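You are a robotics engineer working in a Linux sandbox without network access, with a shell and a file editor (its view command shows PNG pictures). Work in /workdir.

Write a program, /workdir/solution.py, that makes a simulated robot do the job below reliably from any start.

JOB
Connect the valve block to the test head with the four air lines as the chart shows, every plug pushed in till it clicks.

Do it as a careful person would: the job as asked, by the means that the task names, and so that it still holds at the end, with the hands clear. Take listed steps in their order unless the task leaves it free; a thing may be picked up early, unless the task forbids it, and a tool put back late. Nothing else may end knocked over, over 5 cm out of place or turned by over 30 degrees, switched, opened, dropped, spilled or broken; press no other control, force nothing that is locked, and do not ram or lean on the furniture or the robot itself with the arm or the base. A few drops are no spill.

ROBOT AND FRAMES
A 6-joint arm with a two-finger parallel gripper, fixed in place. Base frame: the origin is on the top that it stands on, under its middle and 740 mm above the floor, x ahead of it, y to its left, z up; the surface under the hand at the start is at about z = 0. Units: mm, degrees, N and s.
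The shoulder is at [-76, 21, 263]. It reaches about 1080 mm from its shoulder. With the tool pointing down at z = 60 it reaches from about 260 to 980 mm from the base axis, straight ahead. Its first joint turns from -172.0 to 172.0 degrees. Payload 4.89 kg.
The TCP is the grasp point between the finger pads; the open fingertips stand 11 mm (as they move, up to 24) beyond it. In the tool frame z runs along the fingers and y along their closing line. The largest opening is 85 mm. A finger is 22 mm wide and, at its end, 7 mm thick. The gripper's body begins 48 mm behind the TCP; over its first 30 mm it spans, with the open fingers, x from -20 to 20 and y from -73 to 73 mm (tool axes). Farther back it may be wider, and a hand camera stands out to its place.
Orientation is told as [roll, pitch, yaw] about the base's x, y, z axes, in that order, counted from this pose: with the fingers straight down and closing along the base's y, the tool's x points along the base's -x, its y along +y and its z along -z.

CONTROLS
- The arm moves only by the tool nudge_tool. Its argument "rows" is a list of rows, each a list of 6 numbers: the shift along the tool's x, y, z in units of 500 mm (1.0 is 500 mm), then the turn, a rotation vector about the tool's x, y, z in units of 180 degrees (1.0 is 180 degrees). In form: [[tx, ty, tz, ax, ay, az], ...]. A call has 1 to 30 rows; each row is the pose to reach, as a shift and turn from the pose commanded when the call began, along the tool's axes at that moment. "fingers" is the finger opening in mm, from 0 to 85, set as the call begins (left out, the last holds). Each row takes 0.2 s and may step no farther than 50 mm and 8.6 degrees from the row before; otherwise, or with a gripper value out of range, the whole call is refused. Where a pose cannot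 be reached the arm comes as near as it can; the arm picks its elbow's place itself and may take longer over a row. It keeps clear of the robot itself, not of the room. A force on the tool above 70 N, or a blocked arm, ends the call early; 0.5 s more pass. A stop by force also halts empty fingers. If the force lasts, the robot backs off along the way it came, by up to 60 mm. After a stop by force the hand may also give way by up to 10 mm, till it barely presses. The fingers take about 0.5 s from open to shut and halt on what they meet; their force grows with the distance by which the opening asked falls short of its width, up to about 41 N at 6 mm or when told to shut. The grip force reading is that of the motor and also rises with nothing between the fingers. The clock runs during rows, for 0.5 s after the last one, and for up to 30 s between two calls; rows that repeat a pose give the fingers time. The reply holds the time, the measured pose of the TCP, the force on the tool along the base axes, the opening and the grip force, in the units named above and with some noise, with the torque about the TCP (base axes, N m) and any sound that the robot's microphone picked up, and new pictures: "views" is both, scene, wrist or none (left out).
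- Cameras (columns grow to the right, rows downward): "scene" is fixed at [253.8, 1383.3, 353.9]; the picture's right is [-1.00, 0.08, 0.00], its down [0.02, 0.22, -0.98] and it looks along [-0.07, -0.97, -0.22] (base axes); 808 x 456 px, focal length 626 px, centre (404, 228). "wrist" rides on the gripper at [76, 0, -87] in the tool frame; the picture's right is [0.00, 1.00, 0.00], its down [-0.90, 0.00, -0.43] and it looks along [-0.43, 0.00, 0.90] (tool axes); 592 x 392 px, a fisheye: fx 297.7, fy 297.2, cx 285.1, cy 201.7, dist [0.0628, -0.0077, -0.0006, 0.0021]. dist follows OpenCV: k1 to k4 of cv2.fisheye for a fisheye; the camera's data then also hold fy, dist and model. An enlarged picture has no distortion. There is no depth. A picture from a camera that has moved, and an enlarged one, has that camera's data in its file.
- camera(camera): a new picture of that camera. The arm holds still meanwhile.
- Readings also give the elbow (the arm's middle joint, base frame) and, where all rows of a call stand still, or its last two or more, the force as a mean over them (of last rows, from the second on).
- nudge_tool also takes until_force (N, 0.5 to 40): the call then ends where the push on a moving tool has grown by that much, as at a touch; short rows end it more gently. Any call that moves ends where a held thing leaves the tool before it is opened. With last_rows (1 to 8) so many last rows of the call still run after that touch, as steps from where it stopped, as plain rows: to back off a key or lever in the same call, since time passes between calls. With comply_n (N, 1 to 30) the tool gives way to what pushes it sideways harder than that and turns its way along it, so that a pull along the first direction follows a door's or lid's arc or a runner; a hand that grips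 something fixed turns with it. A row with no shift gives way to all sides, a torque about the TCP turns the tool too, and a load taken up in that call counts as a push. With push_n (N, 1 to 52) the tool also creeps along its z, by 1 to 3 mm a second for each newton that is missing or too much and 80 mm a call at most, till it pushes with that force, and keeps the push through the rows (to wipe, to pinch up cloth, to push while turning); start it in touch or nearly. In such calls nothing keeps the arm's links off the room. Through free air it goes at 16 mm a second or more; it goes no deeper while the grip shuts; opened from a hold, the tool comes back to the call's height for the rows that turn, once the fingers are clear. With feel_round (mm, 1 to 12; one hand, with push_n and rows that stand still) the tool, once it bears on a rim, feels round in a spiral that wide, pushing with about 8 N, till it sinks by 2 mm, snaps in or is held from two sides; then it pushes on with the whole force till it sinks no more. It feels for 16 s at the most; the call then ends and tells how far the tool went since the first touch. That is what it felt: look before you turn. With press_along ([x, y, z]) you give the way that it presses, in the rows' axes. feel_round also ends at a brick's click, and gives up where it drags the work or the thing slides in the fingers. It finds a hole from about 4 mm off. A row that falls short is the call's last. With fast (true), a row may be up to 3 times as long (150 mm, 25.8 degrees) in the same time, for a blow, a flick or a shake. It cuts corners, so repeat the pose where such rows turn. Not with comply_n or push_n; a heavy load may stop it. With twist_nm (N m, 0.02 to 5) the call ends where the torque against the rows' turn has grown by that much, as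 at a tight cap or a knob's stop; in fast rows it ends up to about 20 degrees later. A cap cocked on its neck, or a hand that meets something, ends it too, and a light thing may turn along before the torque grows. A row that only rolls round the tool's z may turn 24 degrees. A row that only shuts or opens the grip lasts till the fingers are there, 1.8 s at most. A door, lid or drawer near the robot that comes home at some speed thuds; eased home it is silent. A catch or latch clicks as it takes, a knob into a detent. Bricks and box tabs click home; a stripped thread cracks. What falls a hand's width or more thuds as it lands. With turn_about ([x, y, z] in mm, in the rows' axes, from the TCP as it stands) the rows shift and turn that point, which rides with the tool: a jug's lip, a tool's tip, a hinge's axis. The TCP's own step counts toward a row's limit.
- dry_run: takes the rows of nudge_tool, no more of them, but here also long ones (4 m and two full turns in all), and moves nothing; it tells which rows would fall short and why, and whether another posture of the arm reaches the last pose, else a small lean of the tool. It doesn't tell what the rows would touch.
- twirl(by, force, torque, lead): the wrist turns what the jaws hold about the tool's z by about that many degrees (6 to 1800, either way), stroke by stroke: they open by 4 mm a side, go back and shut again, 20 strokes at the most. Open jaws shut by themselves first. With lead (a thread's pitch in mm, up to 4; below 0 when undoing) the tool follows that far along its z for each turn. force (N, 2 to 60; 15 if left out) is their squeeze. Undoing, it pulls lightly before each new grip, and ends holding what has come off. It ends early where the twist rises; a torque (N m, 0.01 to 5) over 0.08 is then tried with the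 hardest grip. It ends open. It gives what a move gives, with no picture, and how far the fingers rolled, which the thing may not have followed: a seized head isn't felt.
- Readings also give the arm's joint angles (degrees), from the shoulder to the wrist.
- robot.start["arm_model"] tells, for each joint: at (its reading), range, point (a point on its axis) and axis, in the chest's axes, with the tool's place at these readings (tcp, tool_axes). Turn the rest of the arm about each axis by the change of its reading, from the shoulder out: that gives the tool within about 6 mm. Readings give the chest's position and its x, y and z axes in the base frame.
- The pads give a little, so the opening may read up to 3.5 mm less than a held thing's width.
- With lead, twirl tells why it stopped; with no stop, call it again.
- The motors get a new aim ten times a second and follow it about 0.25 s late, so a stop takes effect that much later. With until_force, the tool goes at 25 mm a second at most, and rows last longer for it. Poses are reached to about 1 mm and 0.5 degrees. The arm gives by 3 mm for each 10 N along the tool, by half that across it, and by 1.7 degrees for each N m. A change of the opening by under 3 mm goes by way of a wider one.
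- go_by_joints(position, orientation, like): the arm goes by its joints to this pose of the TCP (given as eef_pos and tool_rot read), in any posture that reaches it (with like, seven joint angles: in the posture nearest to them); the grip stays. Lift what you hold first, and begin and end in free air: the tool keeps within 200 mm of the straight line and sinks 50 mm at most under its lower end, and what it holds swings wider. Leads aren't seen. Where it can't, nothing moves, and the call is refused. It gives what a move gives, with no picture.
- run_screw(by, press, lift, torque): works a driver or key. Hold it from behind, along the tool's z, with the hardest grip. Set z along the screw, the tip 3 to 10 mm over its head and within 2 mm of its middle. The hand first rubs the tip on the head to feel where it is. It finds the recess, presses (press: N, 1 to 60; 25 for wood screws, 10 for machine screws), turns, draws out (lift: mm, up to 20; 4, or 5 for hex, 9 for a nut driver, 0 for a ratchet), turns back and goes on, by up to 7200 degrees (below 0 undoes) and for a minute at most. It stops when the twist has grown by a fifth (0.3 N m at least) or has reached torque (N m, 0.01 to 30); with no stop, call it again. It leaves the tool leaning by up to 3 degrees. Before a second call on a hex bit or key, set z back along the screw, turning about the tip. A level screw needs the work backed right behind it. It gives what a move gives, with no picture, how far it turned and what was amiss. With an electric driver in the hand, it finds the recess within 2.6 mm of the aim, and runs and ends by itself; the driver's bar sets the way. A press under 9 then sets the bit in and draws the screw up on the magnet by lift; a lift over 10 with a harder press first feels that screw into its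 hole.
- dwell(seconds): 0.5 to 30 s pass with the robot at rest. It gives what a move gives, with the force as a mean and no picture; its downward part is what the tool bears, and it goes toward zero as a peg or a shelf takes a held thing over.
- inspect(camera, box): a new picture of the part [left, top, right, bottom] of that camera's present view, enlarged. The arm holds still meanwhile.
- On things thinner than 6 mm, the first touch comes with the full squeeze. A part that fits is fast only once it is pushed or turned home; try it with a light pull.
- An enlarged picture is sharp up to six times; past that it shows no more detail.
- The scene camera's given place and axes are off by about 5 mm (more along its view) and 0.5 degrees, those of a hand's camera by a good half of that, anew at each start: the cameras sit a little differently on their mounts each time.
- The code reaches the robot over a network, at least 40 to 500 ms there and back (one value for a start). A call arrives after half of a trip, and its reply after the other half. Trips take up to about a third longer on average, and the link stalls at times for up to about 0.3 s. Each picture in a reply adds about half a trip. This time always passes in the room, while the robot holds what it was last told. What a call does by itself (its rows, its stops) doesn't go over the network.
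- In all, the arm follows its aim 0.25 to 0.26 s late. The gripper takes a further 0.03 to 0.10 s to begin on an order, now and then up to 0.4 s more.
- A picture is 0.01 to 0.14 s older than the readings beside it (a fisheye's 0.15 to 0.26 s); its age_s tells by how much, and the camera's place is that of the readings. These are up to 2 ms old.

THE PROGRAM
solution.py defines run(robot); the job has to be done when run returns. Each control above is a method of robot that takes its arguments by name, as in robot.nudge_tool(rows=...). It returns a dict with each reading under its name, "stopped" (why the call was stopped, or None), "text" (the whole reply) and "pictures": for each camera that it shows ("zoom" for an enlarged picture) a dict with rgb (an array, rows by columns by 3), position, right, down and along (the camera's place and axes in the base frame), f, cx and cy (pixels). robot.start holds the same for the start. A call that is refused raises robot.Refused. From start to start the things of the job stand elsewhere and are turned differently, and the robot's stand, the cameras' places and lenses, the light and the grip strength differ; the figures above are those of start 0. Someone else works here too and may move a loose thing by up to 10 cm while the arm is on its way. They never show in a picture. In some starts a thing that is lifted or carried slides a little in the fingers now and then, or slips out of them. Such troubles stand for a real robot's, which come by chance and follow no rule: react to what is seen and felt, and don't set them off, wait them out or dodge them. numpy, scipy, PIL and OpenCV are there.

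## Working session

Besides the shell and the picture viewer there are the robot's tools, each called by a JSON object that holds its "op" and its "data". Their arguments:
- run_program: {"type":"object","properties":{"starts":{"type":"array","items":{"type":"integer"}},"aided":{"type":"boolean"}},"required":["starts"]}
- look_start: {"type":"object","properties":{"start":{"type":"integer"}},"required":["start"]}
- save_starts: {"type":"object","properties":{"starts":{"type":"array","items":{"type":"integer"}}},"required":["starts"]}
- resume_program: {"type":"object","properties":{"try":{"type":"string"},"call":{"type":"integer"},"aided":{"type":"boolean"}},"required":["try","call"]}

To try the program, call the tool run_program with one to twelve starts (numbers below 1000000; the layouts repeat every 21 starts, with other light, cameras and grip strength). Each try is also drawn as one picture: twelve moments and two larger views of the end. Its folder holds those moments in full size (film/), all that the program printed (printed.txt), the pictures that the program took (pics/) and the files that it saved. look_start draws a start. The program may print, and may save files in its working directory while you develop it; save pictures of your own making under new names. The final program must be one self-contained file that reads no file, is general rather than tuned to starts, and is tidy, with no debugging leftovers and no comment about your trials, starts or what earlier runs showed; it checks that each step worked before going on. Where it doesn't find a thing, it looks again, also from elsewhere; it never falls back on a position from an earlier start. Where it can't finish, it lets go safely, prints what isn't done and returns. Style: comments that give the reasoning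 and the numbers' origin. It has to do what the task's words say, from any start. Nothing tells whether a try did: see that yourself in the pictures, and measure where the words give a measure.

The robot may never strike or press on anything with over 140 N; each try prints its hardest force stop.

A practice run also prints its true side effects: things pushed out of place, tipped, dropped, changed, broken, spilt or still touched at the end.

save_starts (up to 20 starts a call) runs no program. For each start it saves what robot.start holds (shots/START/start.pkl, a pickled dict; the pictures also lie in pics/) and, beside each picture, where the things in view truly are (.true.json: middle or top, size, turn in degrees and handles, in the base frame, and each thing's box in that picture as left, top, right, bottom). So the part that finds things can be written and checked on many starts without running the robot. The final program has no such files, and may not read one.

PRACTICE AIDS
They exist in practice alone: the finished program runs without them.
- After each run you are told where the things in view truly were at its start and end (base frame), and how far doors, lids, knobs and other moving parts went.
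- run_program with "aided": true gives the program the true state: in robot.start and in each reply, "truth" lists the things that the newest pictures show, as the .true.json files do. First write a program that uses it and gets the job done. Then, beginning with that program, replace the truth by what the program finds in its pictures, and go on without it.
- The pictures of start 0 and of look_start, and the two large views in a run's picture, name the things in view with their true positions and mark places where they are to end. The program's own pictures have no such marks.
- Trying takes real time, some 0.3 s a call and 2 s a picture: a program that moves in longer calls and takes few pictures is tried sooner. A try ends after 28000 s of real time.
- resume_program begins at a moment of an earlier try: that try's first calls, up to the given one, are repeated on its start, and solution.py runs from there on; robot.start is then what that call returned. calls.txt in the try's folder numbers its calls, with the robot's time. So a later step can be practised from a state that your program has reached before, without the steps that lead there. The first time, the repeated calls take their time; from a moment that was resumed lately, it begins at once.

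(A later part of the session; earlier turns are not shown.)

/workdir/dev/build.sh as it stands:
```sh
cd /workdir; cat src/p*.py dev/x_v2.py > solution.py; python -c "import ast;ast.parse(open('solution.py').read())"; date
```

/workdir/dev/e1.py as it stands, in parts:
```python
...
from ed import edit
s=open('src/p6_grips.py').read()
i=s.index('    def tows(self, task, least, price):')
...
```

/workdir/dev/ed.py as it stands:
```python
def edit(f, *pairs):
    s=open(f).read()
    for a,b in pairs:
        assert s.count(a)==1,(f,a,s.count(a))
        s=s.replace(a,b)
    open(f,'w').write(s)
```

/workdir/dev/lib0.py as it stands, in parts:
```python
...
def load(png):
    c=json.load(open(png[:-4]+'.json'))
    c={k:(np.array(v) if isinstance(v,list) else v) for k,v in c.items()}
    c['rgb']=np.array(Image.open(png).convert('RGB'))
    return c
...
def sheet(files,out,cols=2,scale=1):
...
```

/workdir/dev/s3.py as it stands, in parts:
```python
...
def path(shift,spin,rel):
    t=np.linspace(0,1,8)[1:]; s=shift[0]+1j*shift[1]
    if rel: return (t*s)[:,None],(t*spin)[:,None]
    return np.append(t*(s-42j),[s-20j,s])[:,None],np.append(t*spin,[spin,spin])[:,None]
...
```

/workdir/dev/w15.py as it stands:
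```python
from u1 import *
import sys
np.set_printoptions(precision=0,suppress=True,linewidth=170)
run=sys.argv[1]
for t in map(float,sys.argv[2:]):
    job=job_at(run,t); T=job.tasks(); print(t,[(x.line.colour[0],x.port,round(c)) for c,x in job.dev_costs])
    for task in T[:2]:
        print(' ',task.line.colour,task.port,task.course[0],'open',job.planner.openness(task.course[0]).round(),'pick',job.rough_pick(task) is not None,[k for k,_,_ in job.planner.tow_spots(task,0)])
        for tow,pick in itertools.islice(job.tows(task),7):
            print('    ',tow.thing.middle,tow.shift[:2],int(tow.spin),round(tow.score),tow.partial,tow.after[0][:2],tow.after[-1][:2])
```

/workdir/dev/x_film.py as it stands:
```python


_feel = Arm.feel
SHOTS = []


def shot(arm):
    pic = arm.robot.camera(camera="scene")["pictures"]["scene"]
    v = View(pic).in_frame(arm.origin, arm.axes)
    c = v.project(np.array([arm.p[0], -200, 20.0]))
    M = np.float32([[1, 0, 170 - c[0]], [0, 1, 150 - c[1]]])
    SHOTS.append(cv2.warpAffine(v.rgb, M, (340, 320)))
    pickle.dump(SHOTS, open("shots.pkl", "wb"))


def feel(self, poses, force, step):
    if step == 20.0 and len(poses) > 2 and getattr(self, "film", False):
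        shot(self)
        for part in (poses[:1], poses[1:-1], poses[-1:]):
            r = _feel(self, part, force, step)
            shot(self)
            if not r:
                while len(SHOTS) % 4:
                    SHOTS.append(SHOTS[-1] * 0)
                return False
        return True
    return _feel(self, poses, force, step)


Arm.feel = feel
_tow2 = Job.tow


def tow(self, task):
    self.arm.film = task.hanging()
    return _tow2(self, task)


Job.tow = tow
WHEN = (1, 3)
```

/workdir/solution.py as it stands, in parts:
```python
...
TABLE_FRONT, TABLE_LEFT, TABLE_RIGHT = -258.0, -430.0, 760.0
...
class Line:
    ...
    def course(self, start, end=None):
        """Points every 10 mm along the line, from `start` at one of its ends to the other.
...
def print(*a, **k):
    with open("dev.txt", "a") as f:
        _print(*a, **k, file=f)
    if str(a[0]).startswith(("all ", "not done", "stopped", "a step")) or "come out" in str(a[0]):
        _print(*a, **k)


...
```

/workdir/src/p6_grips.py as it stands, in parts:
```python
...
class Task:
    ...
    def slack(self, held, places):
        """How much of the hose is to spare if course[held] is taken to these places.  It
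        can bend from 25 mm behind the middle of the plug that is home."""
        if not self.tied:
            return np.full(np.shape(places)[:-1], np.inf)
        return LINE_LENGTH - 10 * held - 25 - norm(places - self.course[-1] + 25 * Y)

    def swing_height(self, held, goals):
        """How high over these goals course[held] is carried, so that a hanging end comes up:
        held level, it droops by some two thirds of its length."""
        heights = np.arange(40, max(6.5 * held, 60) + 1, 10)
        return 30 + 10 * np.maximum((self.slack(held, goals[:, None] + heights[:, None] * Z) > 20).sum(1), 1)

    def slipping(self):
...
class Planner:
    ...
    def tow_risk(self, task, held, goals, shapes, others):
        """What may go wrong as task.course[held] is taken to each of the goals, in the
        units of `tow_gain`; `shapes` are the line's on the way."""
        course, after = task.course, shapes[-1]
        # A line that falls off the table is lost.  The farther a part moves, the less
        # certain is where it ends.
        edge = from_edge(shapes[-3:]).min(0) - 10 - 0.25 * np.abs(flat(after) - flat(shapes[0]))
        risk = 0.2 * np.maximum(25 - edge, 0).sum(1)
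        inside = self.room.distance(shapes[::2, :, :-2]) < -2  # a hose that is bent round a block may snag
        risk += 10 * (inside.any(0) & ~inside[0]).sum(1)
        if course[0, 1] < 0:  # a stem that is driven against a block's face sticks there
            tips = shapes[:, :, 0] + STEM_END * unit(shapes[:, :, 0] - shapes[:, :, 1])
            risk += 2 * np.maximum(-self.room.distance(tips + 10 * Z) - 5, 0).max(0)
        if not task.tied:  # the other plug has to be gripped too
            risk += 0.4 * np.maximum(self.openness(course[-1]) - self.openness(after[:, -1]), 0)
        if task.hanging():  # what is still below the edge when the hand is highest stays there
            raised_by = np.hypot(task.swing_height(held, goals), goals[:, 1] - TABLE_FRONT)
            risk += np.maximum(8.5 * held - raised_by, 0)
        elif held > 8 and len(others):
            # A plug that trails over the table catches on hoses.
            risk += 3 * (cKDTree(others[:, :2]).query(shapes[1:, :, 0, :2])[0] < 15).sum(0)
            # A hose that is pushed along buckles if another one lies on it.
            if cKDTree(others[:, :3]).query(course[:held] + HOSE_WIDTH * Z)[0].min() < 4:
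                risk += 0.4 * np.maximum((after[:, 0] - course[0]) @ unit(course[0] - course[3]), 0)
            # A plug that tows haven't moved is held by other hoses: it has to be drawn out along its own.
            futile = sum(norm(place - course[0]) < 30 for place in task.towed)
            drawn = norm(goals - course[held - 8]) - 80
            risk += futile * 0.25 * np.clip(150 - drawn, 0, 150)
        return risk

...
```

View /workdir/dev/a.png

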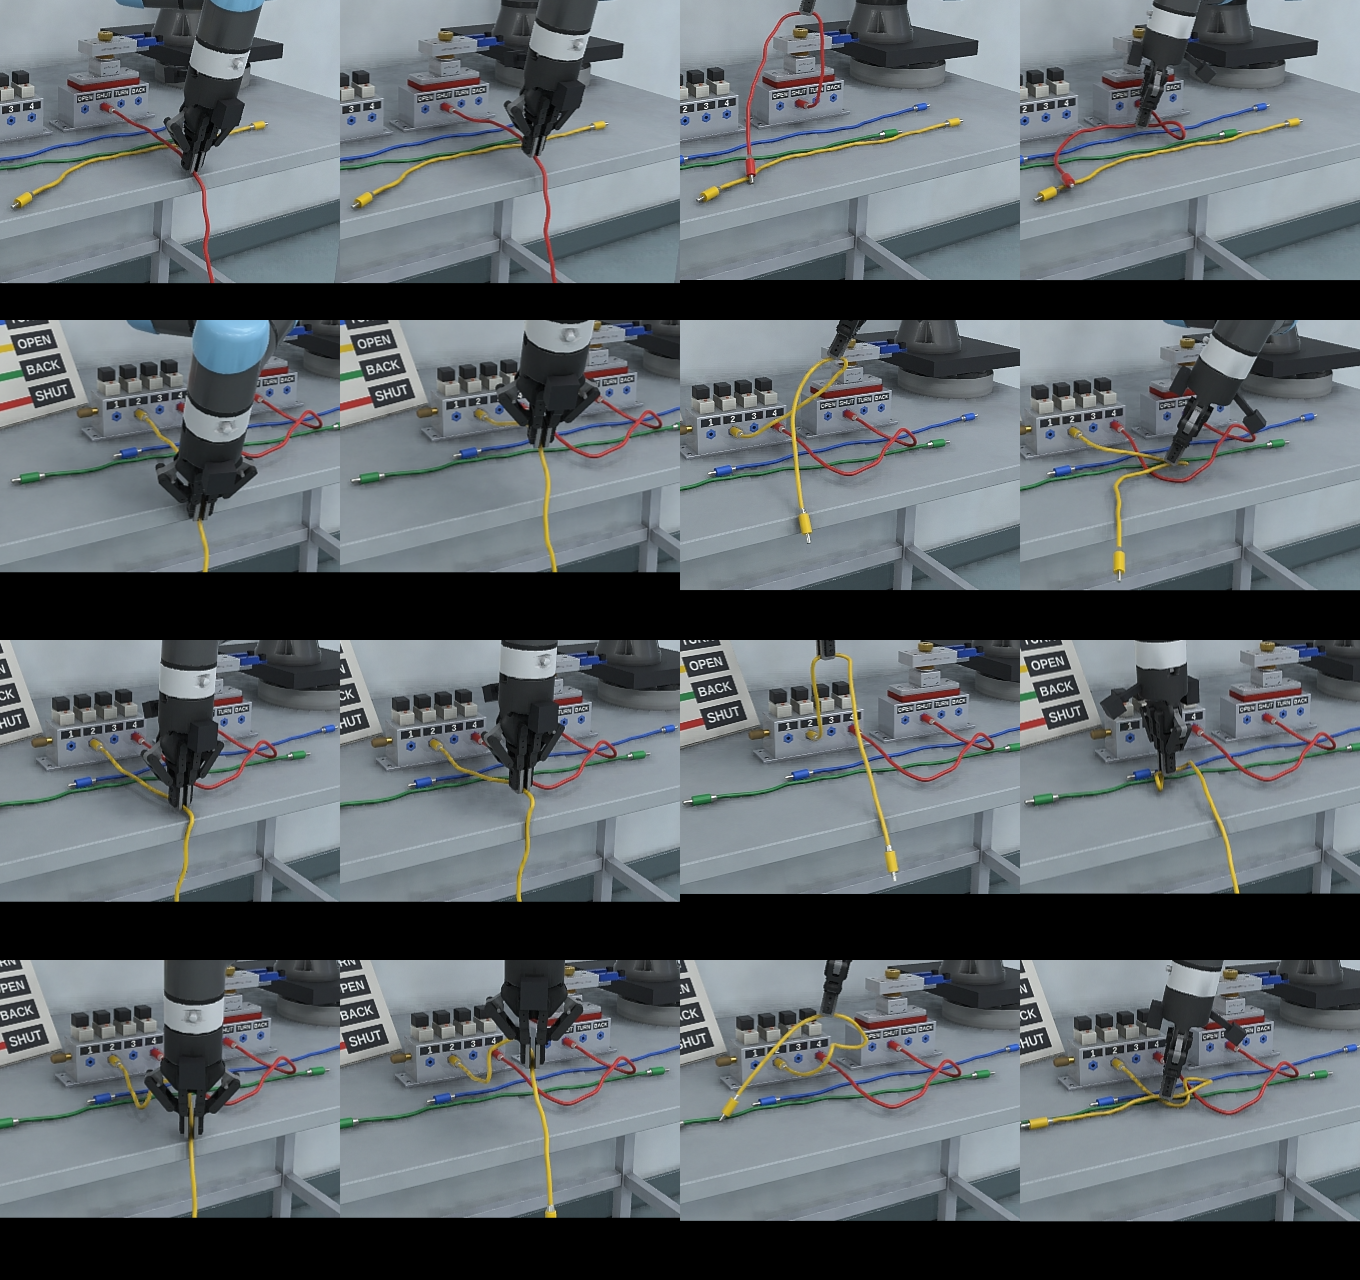

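```bash
cd /workdir; grep -n "LINE_LENGTH" src/p5*.py; sed -n '/def course/,/def piece/p' src/p5_lines.py | head -70; cat dev/w19.py
```

```text
9:LINE_LENGTH = 545.0  # between the middles of the two bodies
257:        way = [len(points) - 1 if end is not None else np.where(length < LINE_LENGTH + 30, length, 0).argmax()]
261:        if end is None and at[-1] < LINE_LENGTH:
263:            points, at = np.vstack([points, points[-1] + (LINE_LENGTH - at[-1]) * onward]), np.append(at, LINE_LENGTH)
    def course(self, start, end=None):
        """Points every 10 mm along the line, from `start` at one of its ends to the other.
        Where that end isn't known, the hose is taken to run straight on out of sight."""
        points = np.vstack([start, self.points] + ([] if end is None else [end]))
        d = norm(points[:, None] - points)
        # Gaps are bridged, but at a price that makes the way keep to the hose.
        cost, previous = dijkstra(np.maximum(d, d * d / 14), indices=0, return_predecessors=True)
        length = np.zeros(len(points))
        for k in np.argsort(cost)[1:]:
            length[k] = length[previous[k]] + d[k, previous[k]]
        way = [len(points) - 1 if end is not None else np.where(length < LINE_LENGTH + 30, length, 0).argmax()]
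        while way[-1]:
            way.append(previous[way[-1]])
        points, at = points[way[::-1]], length[way[::-1]]
        if end is None and at[-1] < LINE_LENGTH:
            onward = unit(points[-1] - points[np.searchsorted(at, at[-1] - 50)]) * (1, 1, points[-1, 2] < 0)
            points, at = np.vstack([points, points[-1] + (LINE_LENGTH - at[-1]) * onward]), np.append(at, LINE_LENGTH)
        return np.column_stack([np.interp(np.linspace(0, at[-1], 56), at, c) for c in points.T])

    @functools.lru_cache(32)
    def lies_on(self, other):
        """The places where this line passes over the other one: there it is the higher."""
        if not len(self.points) or not len(other.points):
            return []
        gap = cKDTree(other.points[:, :2]).query(self.points[:, :2])[0]
        places = []
        for k in clusters(self.points[gap < 7], 15.0):
            mine = self.points[gap < 7][k]
            near = [line.points[norm(line.points[:, None, :2] - mine[:, :2]).min(1) < 14] for line in (self, other)]
            if near[0][:, 2].mean() > near[1][:, 2].mean() + 1.0:
                places.append(mine.mean(0))
        return places

    def piece(self, place):
from u1 import *
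from q1 import base,top
import sys
np.set_printoptions(precision=0,suppress=True,linewidth=170)
ims=[]
for a in sys.argv[1:]:
    run,t=a.split(':'); job=job_at(run,float(t)); im=base(job.room,job.lines)
    for T in [T for l in job.lines.values() for T in job.tasks_of(l) if T.course[:,2].min()<-25]:
        n=0
        for tw,pk in itertools.islice(job.tows(T),8):
            ok=any(job.planner.to_drop(tw,[pk],T.line.colour))
            if n<2: print(a,T.port,T.course[0],tw.thing.middle,tw.shift[:2],int(tw.spin),'h',round(tw.height),round(tw.score),tw.partial,ok)
            if ok and n==0:
                cv2.arrowedLine(im,top(tw.thing.middle),top(tw.thing.middle+tw.shift),(0,0,0),1); cv2.polylines(im,[np.array([top(p) for p in tw.after])],False,(255,0,255),1); cv2.circle(im,top(tw.after[0]),4,(255,0,255),1)
            n+=ok
            if n: break
    cv2.putText(im,a,(3,14),0,.45,(0,0,0)); ims.append(im)
sheet(ims,'dev/a.png',3)
```

```bash
cd /workdir; python - <<'EOF'
import sys; sys.path.insert(0,'dev')
from ed import edit
edit('src/p6_grips.py',
('''        """How high over these goals course[held] is carried, so that a hanging end comes up:
        held level, it droops by some two thirds of its length."""
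        heights = np.arange(40, max(6.5 * held, 60) + 1, 10)
        return 30 + 10 * np.maximum((self.slack(held, goals[:, None] + heights[:, None] * Z) > 20).sum(1), 1)
''','''        """How high over these goals course[held] is carried, so that a hanging end comes up:
        even held level, it droops by its whole length."""
        heights = np.arange(40, 10 * held + 41, 10)
        return 30 + 10 * np.maximum((self.slack(held, goals[:, None] + heights[:, None] * Z) > 25).sum(1), 1)
'''),
('''            raised_by = np.hypot(task.swing_height(held, goals), goals[:, 1] - TABLE_FRONT)
            risk += np.maximum(8.5 * held - raised_by, 0)
''','''            raised_by = np.hypot(task.swing_height(held, goals), 0.6 * (goals[:, 1] - TABLE_FRONT))
            risk += np.maximum(10 * held + 20 - raised_by, 0)
'''))
EOF
cat src/p*.py dev/x_v2.py > solution.py; OMP_NUM_THREADS=1 python dev/w19.py 054_start257:330 054_start257:645 054_start257:704 054_start263:307 054_start263:368 054_start263:422 054_start271:328 054_start271:387 054_start271:448 054_start266:900 054_start265:700 2>&1 | cut -c1-170
```

```text
054_start257:330 4 [ -17. -402. -249.] [  10. -272.  -13.] [ 63. 108.] -120 h 210 -105 False True
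054_start257:645 0 [ 284. -401. -251.] [ 300. -273.  -19.] [ 90. 156.] -90 h 220 -89 True True
054_start257:704 0 [ 189. -360. -217.] [ 332. -254.    7.] [-31. 177.] -30 h 230 -69 False True
054_start263:307 3 [ 246. -397. -254.] [ 267. -274.  -16.] [ 90. 156.] -90 h 220 -70 False True
054_start263:368 3 [ 203. -280. -272.] [ 276. -259.   -3.] [-125.  217.] -120 h 220 -50 False True
054_start263:422 3 [ 219. -373. -192.] [ 240. -255.    5.] [ 63. 108.] -90 h 270 13 False True
054_start271:328 4 [ 155. -389. -243.] [ 104. -270.   -9.] [-90. 156.] 90 h 240 -91 False True
054_start271:387 4 [  50. -375. -262.] [  71. -275.  -12.] [-160.  277.] 90 h 210 -84 False True
054_start271:448 4 [  74. -359. -253.] [  17. -251.    5.] [-22. 123.] 60 h 210 -113 False True
054_start265:700 7 [ -37. -372. -249.] [  21. -255.    1.] [-31. 177.] 120 h 210 -154 True True
```

```bash
cd /workdir; cat src/p*.py dev/x_v2.py dev/x_hang.py dev/x_film.py > solution.py; echo "WHEN = (1, 3, 7)" >> solution.py
```

```text
(no output)
```

{"op": "run_program", "data": {"starts": [257,263,266,271]}}

```text
start 257: the program ran to its end; ended at 683 s after 377 calls; force stops 0; side effects: none; picture: runs/056_start257/film.png
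truly, at the start (base frame, mm): blue air line middle [414.0, 246.0, 4.0]; blue air plug middle [690.0, 266.0, 7.0], turned 91.0 degrees; blue air plug middle [138.0, 226.0, 7.0], turned 93.0 degrees; yellow air line middle [427.0, 338.0, 4.0]; yellow air plug middle [685.0, 411.0, 7.0], turned 118.0 degrees; yellow air plug middle [152.0, 324.0, 7.0], turned 89.0 degrees; green air line middle [574.0, 301.0, 4.0]; green air plug middle [851.0, 289.0, 7.0], turned 83.0 degrees; green air plug middle [298.0, 318.0, 7.0], turned -95.0 degrees; red air line middle [495.0, 340.0, 5.0]; red air plug middle [770.0, 324.0, 7.0], turned -93.0 degrees; red air plug middle [219.0, 356.0, 7.0], turned 89.0 degrees
truly, at the end (base frame, mm): blue air line middle [500.0, 312.0, 21.0]; blue air plug middle [675.0, 196.0, 40.0], turned -179.0 degrees; blue air plug middle [365.0, 196.0, 40.0], turned -161.0 degrees; yellow air line middle [597.0, 288.0, 37.0]; yellow air plug middle [635.0, 196.0, 40.0], turned 0.0 degrees; yellow air plug middle [445.0, 196.0, 40.0], turned -1.0 degrees; green air line middle [488.0, 334.0, 28.0]; green air plug middle [741.0, 305.0, 7.0], turned -109.0 degrees; green air plug middle [325.0, 196.0, 40.0], turned 171.0 degrees; red air line middle [468.0, 327.0, 35.0]; red air plug middle [555.0, 196.0, 40.0], turned 0.0 degrees; red air plug middle [405.0, 196.0, 40.0], turned 7.0 degrees
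-254 <r3 of 1: ok> -255 <y4 of 3: ok> -234 <g2 of 7: ok>

start 263: the program ran to its end; ended at 1000 s after 535 calls; force stops 0; side effects: none; picture: runs/056_start263/film.png
truly, at the start (base frame, mm): blue air line middle [472.0, 314.0, 4.0]; blue air plug middle [748.0, 307.0, 7.0], turned 85.0 degrees; blue air plug middle [195.0, 322.0, 7.0], turned 87.0 degrees; yellow air line middle [345.0, 448.0, 4.0]; yellow air plug middle [622.0, 448.0, 7.0], turned -82.0 degrees; yellow air plug middle [69.0, 449.0, 7.0], turned 88.0 degrees; green air line middle [449.0, 262.0, 4.0]; green air plug middle [724.0, 239.0, 7.0], turned 77.0 degrees; green air plug middle [173.0, 287.0, 7.0], turned 82.0 degrees; red air line middle [454.0, 421.0, 4.0]; red air plug middle [730.0, 426.0, 7.0], turned 88.0 degrees; red air plug middle [177.0, 417.0, 7.0], turned -88.0 degrees
truly, at the end (base frame, mm): blue air line middle [411.0, 370.0, 16.0]; blue air plug middle [575.0, 246.0, 39.0], turned -169.0 degrees; blue air plug middle [265.0, 246.0, 40.0], turned 37.0 degrees; yellow air line middle [461.0, 379.0, 22.0]; yellow air plug middle [535.0, 246.0, 40.0], turned -10.0 degrees; yellow air plug middle [345.0, 246.0, 40.0], turned 174.0 degrees; green air line middle [360.0, 386.0, 25.0]; green air plug middle [226.0, 246.0, 40.0], turned -3.0 degrees; green air plug middle [565.0, 327.0, 9.0], turned -136.0 degrees; red air line middle [360.0, 386.0, 24.0]; red air plug middle [455.0, 247.0, 40.0], turned -178.0 degrees; red air plug middle [305.0, 246.0, 39.0], turned 6.0 degrees; air line chart middle [790.0, -5.0, 133.0], turned -147.0 degrees
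-241 <y4 of 1: ok> -256 4 <r3 of 3: ok> -9 -175 4 5 <g2 of 7: FAIL>

start 266: the program ran to its end; ended at 1124 s after 517 calls; force stops 0; side effects: none; picture: runs/056_start266/film.png
truly, at the start (base frame, mm): blue air line middle [315.0, -526.0, 4.0]; blue air plug middle [270.0, -799.0, 7.0], turned 173.0 degrees; blue air plug middle [395.0, -263.0, 7.0], turned 155.0 degrees; yellow air line middle [494.0, -396.0, 4.0]; yellow air plug middle [495.0, -672.0, 7.0], turned -172.0 degrees; yellow air plug middle [494.0, -119.0, 7.0], turned -2.0 degrees; green air line middle [370.0, -526.0, 5.0]; green air plug middle [388.0, -802.0, 7.0], turned -179.0 degrees; green air plug middle [314.0, -258.0, 8.0], turned 36.0 degrees; red air line middle [439.0, -491.0, 4.0]; red air plug middle [448.0, -767.0, 7.0], turned -1.0 degrees; red air plug middle [430.0, -214.0, 7.0], turned -177.0 degrees; air line chart middle [44.0, -855.0, 133.0], turned 114.0 degrees
truly, at the end (base frame, mm): blue air line middle [433.0, -511.0, 24.0]; blue air plug middle [296.0, -625.0, 40.0], turned 95.0 degrees; blue air plug middle [408.0, -276.0, 7.0], turned -162.0 degrees; yellow air line middle [401.0, -519.0, 30.0]; yellow air plug middle [296.0, -584.0, 39.0], turned -118.0 degrees; yellow air plug middle [296.0, -396.0, 40.0], turned 88.0 degrees; green air line middle [424.0, -412.0, 17.0]; green air plug middle [296.0, -545.0, 40.0], turned -91.0 degrees; green air plug middle [296.0, -275.0, 40.0], turned -88.0 degrees; red air line middle [431.0, -401.0, 42.0]; red air plug middle [296.0, -504.0, 40.0], turned 91.0 degrees; red air plug middle [296.0, -355.0, 40.0], turned -88.0 degrees
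-252! -256 <y4 of 1: ok> -255 <r3 of 3: ok> -249! -263 -231 -199 <b6 of 7: FAIL>

start 271: the program ran to its end; ended at 759 s after 395 calls; force stops 0; side effects: none; picture: runs/056_start271/film.png
truly, at the start (base frame, mm): blue air line middle [430.0, -480.0, 4.0]; blue air plug middle [456.0, -755.0, 7.0], turned 1.0 degrees; blue air plug middle [377.0, -211.0, 7.0], turned 16.0 degrees; yellow air line middle [332.0, -383.0, 31.0]; yellow air plug middle [209.0, -580.0, 129.0], turned -64.0 degrees; yellow air plug middle [356.0, -122.0, 7.0], turned -178.0 degrees; green air line middle [364.0, -469.0, 7.0]; green air plug middle [409.0, -742.0, 7.0], turned 8.0 degrees; green air plug middle [326.0, -195.0, 7.0], turned -175.0 degrees; red air line middle [453.0, -356.0, 4.0]; red air plug middle [508.0, -626.0, 7.0], turned 10.0 degrees; red air plug middle [392.0, -87.0, 7.0], turned 0.0 degrees; air line chart middle [93.0, -817.0, 133.0], turned 117.0 degrees
truly, at the end (base frame, mm): blue air line middle [390.0, -631.0, 18.0]; blue air plug middle [296.0, -575.0, 39.0], turned -113.0 degrees; blue air plug middle [273.0, -813.0, 7.0], turned 141.0 degrees; yellow air line middle [432.0, -424.0, 20.0]; yellow air plug middle [296.0, -535.0, 40.0], turned -90.0 degrees; yellow air plug middle [296.0, -345.0, 40.0], turned -89.0 degrees; green air line middle [427.0, -357.0, 26.0]; green air plug middle [296.0, -495.0, 40.0], turned -89.0 degrees; green air plug middle [296.0, -225.0, 40.0], turned -92.0 degrees; red air line middle [435.0, -398.0, 22.0]; red air plug middle [296.0, -455.0, 40.0], turned -95.0 degrees; red air plug middle [296.0, -305.0, 40.0], turned -89.0 degrees
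-275 <b6 of 7: ok>
```

```bash
cd /workdir; python - <<'EOF'
import sys,pickle; sys.path.insert(0,'dev')
from lib0 import sheet
a=pickle.load(open('runs/056_start266/shots.pkl','rb')); print(len(a))
sheet(a[-12:],'dev/a.png',4)
EOF
grep -v "^     lean" runs/056_start266/dev.txt | tail -22 | cut -c1-170; grep -v "^     lean" runs/056_start263/dev.txt | tail -18 | cut -c1-170
```

```text
20
  t657 tow green 7 (419 -77 7) seen -> True
the green plug has clicked into valve port 3
  t701 connect green 2 (-83 -104 7) -173 -> True
     t 763 heard None stop stopped in row 4: the force on the tool changed by as much a F (0 0 -0) at (525 -48 26) gap 25.4
the green plug has clicked into the head's fourth port
  t746 connect green 7 (537 -47 7) 4 -> True
the blue plug has clicked into valve port 1
  t798 connect blue 0 (-171 15 7) 170 -> True
     by (-16 -288 -50) w 7.0 shift (192 161) -120 lift 100 210 score -64 True
     at (37 -322 39)     grip -> None 1 [(67, np.float64(12.0), 19.0)]
  t897 tow blue 6 (-60 -397 -249) unseen -> None
     by (-2 -260 -1) w 7.0 shift (31 177) 120 lift 100 230 score -141 False
the blue line has been moved to free its plug
  t946 tow blue 6 (-48 -369 -263) unseen -> True
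     by (3 -222 15) w 7.0 shift (-22 123) 90 lift 100 180 score -150 True
the blue line has been moved to free its plug
  t1012 tow blue 6 (-60 -411 -231) unseen -> True
     by (71 -274 -24) w 7.0 shift (63 108) 90 lift 100 240 score -2 True
the blue line has been moved to free its plug
  t1074 tow blue 6 (108 -377 -199) unseen -> True
     t 1122 heard None stop out of reach, approached as far as the arm can F (0 1 0) at (61 -181 84) gap 25.9
     t 1124 heard None stop out of reach, approached as far as the arm can F (-0 0 0) at (63 -180 127) gap 25.9
the green plug has clicked into the head's fourth port
  t670 connect green 7 (94 -168 11) -53 -> True
     by (387 -254 5) w 7.0 shift (-62 108) -90 lift 100 220 score -60 True
the green line has been moved to free its plug
  t720 tow green 2 (359 -392 -224) unseen -> True
     t 779 heard None stop stopped in row 4: the force on the tool changed by as much a F (1 0 1) at (235 -217 24) gap 18.9
     by (383 -253 9) w 7.0 shift (31 177) 0 lift 183 110 score 24 True
the green line has been moved to free its plug
  t807 tow green 2 (326 -249 162) unseen -> True
     by (395 -249 8) w 7.0 shift (-40 69) -90 lift 100 250 score 20 True
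the green line has been moved to free its plug
  t862 tow green 2 (330 -366 -175) unseen -> True
     by (228 -147 15) w 7.0 shift (23 39) 30 lift 35 22 score 42 True
the green line has been moved to free its plug
  t923 tow green 2 (232 -69 7) seen -> True
     by (240 -140 17) w 7.0 shift (-250 0) 60 lift 35 22 score 37 True
the green line has been moved to free its plug
  t960 tow green 2 (243 -60 7) seen -> True
```

View /workdir/dev/a.png

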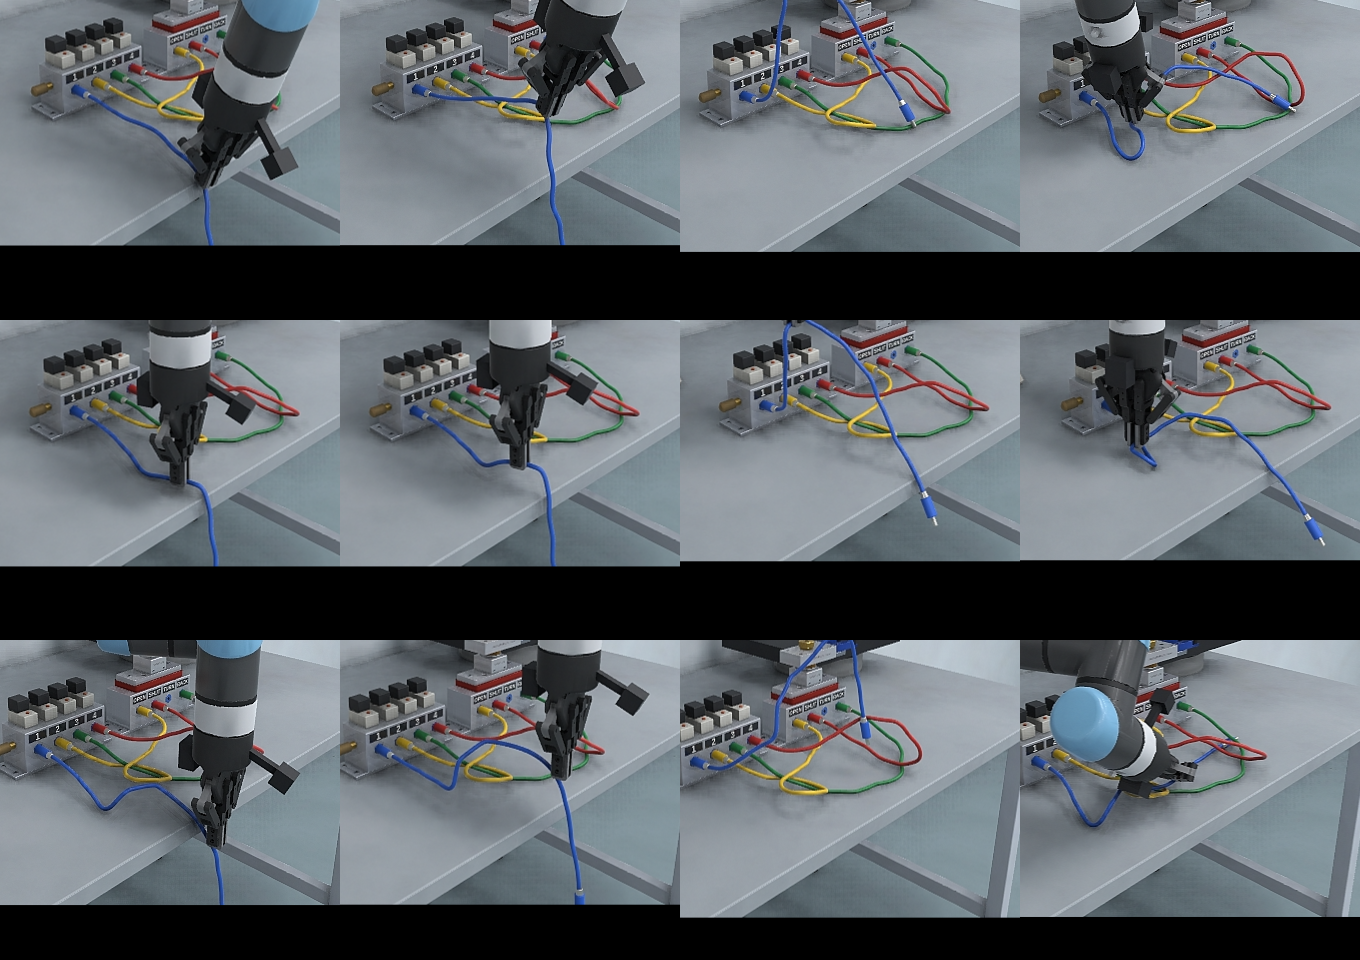

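```bash
cd /workdir; cp -r src bak/src_v9; sh dev/build.sh; cat dev/w16.py dev/w17.py; ls dev/*.pkl *.pkl 2>/dev/null; time OMP_NUM_THREADS=1 timeout 550 python dev/w16.py v9 2>&1 | tail -3
```

```text
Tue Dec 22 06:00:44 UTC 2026
# first tow chosen in each logged tow state -> pickle (name in argv)
from u1 import *
import sys
from multiprocessing import Pool
def one(a):
    run,t,c,c0=a
    job=job_at(run,t)
    T=min(job.tasks_of(job.lines[c]),key=lambda x:norm(x.course[0]-c0))
    tw=next(job.tows(T),(None,))[0]
    return (run,round(t),c,T.port),None if tw is None else (tw.thing.middle,tw.shift,tw.spin,tw.score,tw.partial,tw.after)
A=[]
for f in sorted(glob.glob('runs/04[479]*/log.pkl')+glob.glob('runs/05*/log.pkl')):
    run=f.split('/')[1]; log=pickle.load(open(f,'rb')); last=None
    for e in log:
        if e['kind']=='survey': S=e
        if e['kind']=='tow' and S is not last: A.append((run,S['t'],e['colour'],e['course'][0])); last=S
with Pool(2) as p: R=dict(p.map(one,A))
pickle.dump(R,open(f'dev/tows_{sys.argv[1]}.pkl','wb')); print(len(R))
from u1 import *
from q1 import base,top
import sys
np.set_printoptions(precision=0,suppress=True,linewidth=170)
a,b=(pickle.load(open(f'dev/tows_{n}.pkl','rb')) for n in sys.argv[1:3]); ims=[]
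for k in a:
    if k not in b: continue
    x,y=a[k],b[k]
    if (x is None)!=(y is None) or (x is not None and norm(x[5][0]-y[5][0])>25):
        job=job_at(k[0],k[1]); im=base(job.room,job.lines)
        for z,col in ((x,(170,170,170)),(y,(255,0,255))):
            if z is None: continue
            cv2.arrowedLine(im,top(z[0]),top(z[0]+z[1]),tuple(int(c*.6) for c in col),1); cv2.polylines(im,[np.array([top(p) for p in z[5]])],False,col,1); cv2.circle(im,top(z[5][0]),4,col,1)
        s=int(k[0].split('start')[1])
        cv2.putText(im,f"{s} L{s%21} t{k[1]} {k[2]}{k[3]} {x and round(x[3])} -> {y and round(y[3])}",(3,14),0,.45,(0,0,0)); ims.append(im)
print(len(ims),'of',len(a)); sheet(ims[:27],'dev/a.png',3)
dev/charts.pkl
dev/close.pkl
dev/close2.pkl
dev/dry_rows.pkl
dev/frames.pkl
dev/inhand.pkl
dev/lines.pkl
dev/tows_new.pkl
dev/tows_old.pkl
    raise self._value
ValueError: min() iterable argument is empty
real	6m16.222s
user	11m22.813s
sys	0m1.056s
```

```bash
cd /workdir; sed -i "s#glob.glob('runs/05\*/log.pkl')#glob.glob('runs/05[02]*/log.pkl')#" dev/w16.py; (OMP_NUM_THREADS=1 python dev/w16.py v9 > dev/w16.txt 2>&1 &) ; sleep 420; cat dev/w16.txt
```

```text
255
```

```bash
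cd /workdir; OMP_NUM_THREADS=1 python dev/w17.py new v9
```

```text
2 of 164
```

View /workdir/dev/a.png

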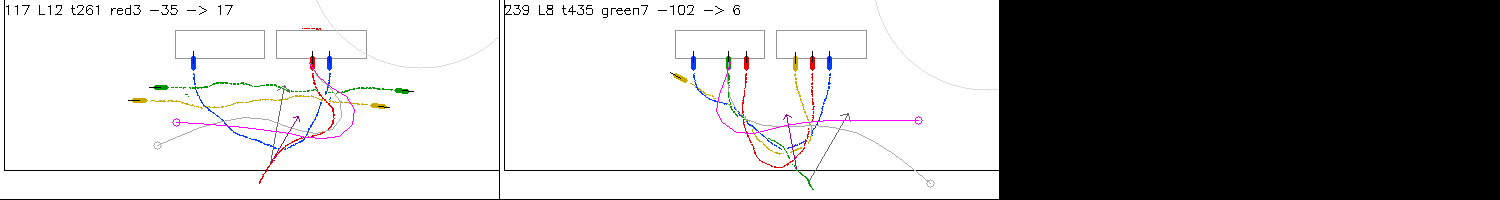

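```bash
cd /workdir; ls -d runs/*start* | awk -F start '{if ($2%21==12) print $0}' | tail -6; OMP_NUM_THREADS=1 python dev/show.py 052_start264 && python - <<'EOF'
import cv2
a=cv2.imread('/workdir/dev/a.png'); cv2.imwrite('/workdir/dev/a.png',a[:330])
EOF
OMP_NUM_THREADS=1 python dev/w15.py 052_start264 60 100 150 200 2>&1 | cut -c1-200 | head -40
```

```text
runs/020_start12
runs/021_start12
runs/024_start12
runs/025_start33
runs/044_start117
runs/052_start264
60.0 [('r', 3, 177), ('r', 5, 68), ('y', 1, 271), ('y', 4, 252), ('g', 2, 482), ('g', 7, 445), ('b', 0, 167), ('b', 6, 197)]
  red 5 [ 411. -179.    7.] open 40.0 pick True [0, 5, 9, 17]
     [ 411. -179.    7.] [0. 0.] 30 36 False [ 412. -182.] [-132. -139.]
     [ 411. -179.    7.] [0. 0.] -30 36 False [ 414. -176.] [-129. -140.]
     [ 365. -170.    4.] [0. 0.] -30 34 False [ 405. -197.] [-130. -141.]
     [ 411. -179.    7.] [45.  0.] 0 32 False [ 456. -179.] [ -93. -139.]
     [ 365. -170.    4.] [ 42. -15.] 0 30 False [ 453. -195.] [ -94. -138.]
     [ 411. -179.    7.] [34. 29.] 30 30 False [ 446. -152.] [-102. -139.]
     [ 365. -170.    4.] [45.  0.] 0 30 False [ 456. -179.] [ -92. -139.]
  blue 0 [-219. -217.    7.] open 31.0 pick True [0, 5, 9, 55]
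     [-219. -217.    7.] [-8. 44.] -30 33 False [-227. -174.] [ 320. -106.]
     [-135. -181.    4.] [0. 0.] -30 30 False [-227. -178.] [ 319. -105.]
     [-219. -217.    7.] [ 8. 44.] -30 29 False [-212. -174.] [ 335. -104.]
     [-219. -217.    7.] [-22.  39.] -30 29 False [-242. -179.] [ 305. -107.]
     [-219. -217.    7.] [23. 39.] -30 26 False [-197. -179.] [ 348. -102.]
     [-219. -217.    7.] [ 8. 44.] 0 23 False [-212. -172.] [ 331. -107.]
     [-219. -217.    7.] [34. 29.] -30 23 False [-185. -190.] [358. -99.]
100.0 [('r', 3, 141), ('y', 1, 320), ('y', 4, 301), ('g', 2, 527), ('g', 7, 477), ('b', 0, 64), ('b', 6, 229)]
  blue 0 [-228. -217.    7.] open 30.0 pick True [0, 5, 9]
     [-148. -183.    4.] [0. 0.] -30 28 False [-236. -180.] [ 309. -112.]
     [-228. -217.    7.] [42. 15.] 0 26 False [-187. -202.] [ 345. -115.]
     [-228. -217.    7.] [23. 39.] -30 25 False [-207. -179.] [ 337. -112.]
     [-228. -217.    7.] [ 8. 44.] -60 25 False [-227. -181.] [ 314. -112.]
     [-228. -217.    7.] [-14.  79.] 0 25 False [-243. -137.] [ 305. -115.]
     [-186. -199.    4.] [42. 15.] 0 24 False [-187. -201.] [ 347. -114.]
     [-228. -217.    7.] [34. 29.] -30 23 False [-195. -190.] [ 346. -110.]
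  red 3 [-146. -143.    7.] open 40.0 pick False [31, 35, 39, 43]
     [ 153. -156.    4.] [14. 79.] -60 -9 False [-133.  -34.] [271. -12.]
     [ 153. -156.    4.] [ 8. 44.] -60 -12 False [-137.  -67.] [271. -12.]
     [ 153. -156.    4.] [-8. 44.] -60 -12 False [-151.  -84.] [272. -13.]
     [ 153. -156.    4.] [-14.  79.] -60 -15 False [-154.  -62.] [273. -12.]
     [ 190. -164.    4.] [14. 79.] -60 -26 False [-143.  -92.] [268. -11.]
     [ 153. -156.    4.] [14. 79.] -30 -29 False [-138. -101.] [270. -11.]
     [ 153. -156.    4.] [23. 39.] -60 -31 False [-122.  -57.] [270. -12.]
150.0 [('r', 3, -30), ('y', 1, 265), ('y', 4, 223), ('g', 2, 554), ('g', 7, 494), ('b', 6, 31)]
  red 3 [  49. -343. -173.] open -95.0 pick False [17, 43]
     [ 105. -279.  -28.] [-31. 177.] -60 -5 False [-150. -164.] [268. -11.]
     [ 105. -279.  -28.] [-31. 177.] -90 -19 False [-133.  -63.] [269. -12.]
     [ 105. -279.  -28.] [-22. 123.] -120 -37 False [-72. -32.] [270. -12.]
     [ 105. -279.  -28.] [-14.  79.] -90 -38 False [-117. -169.] [269. -12.]
```

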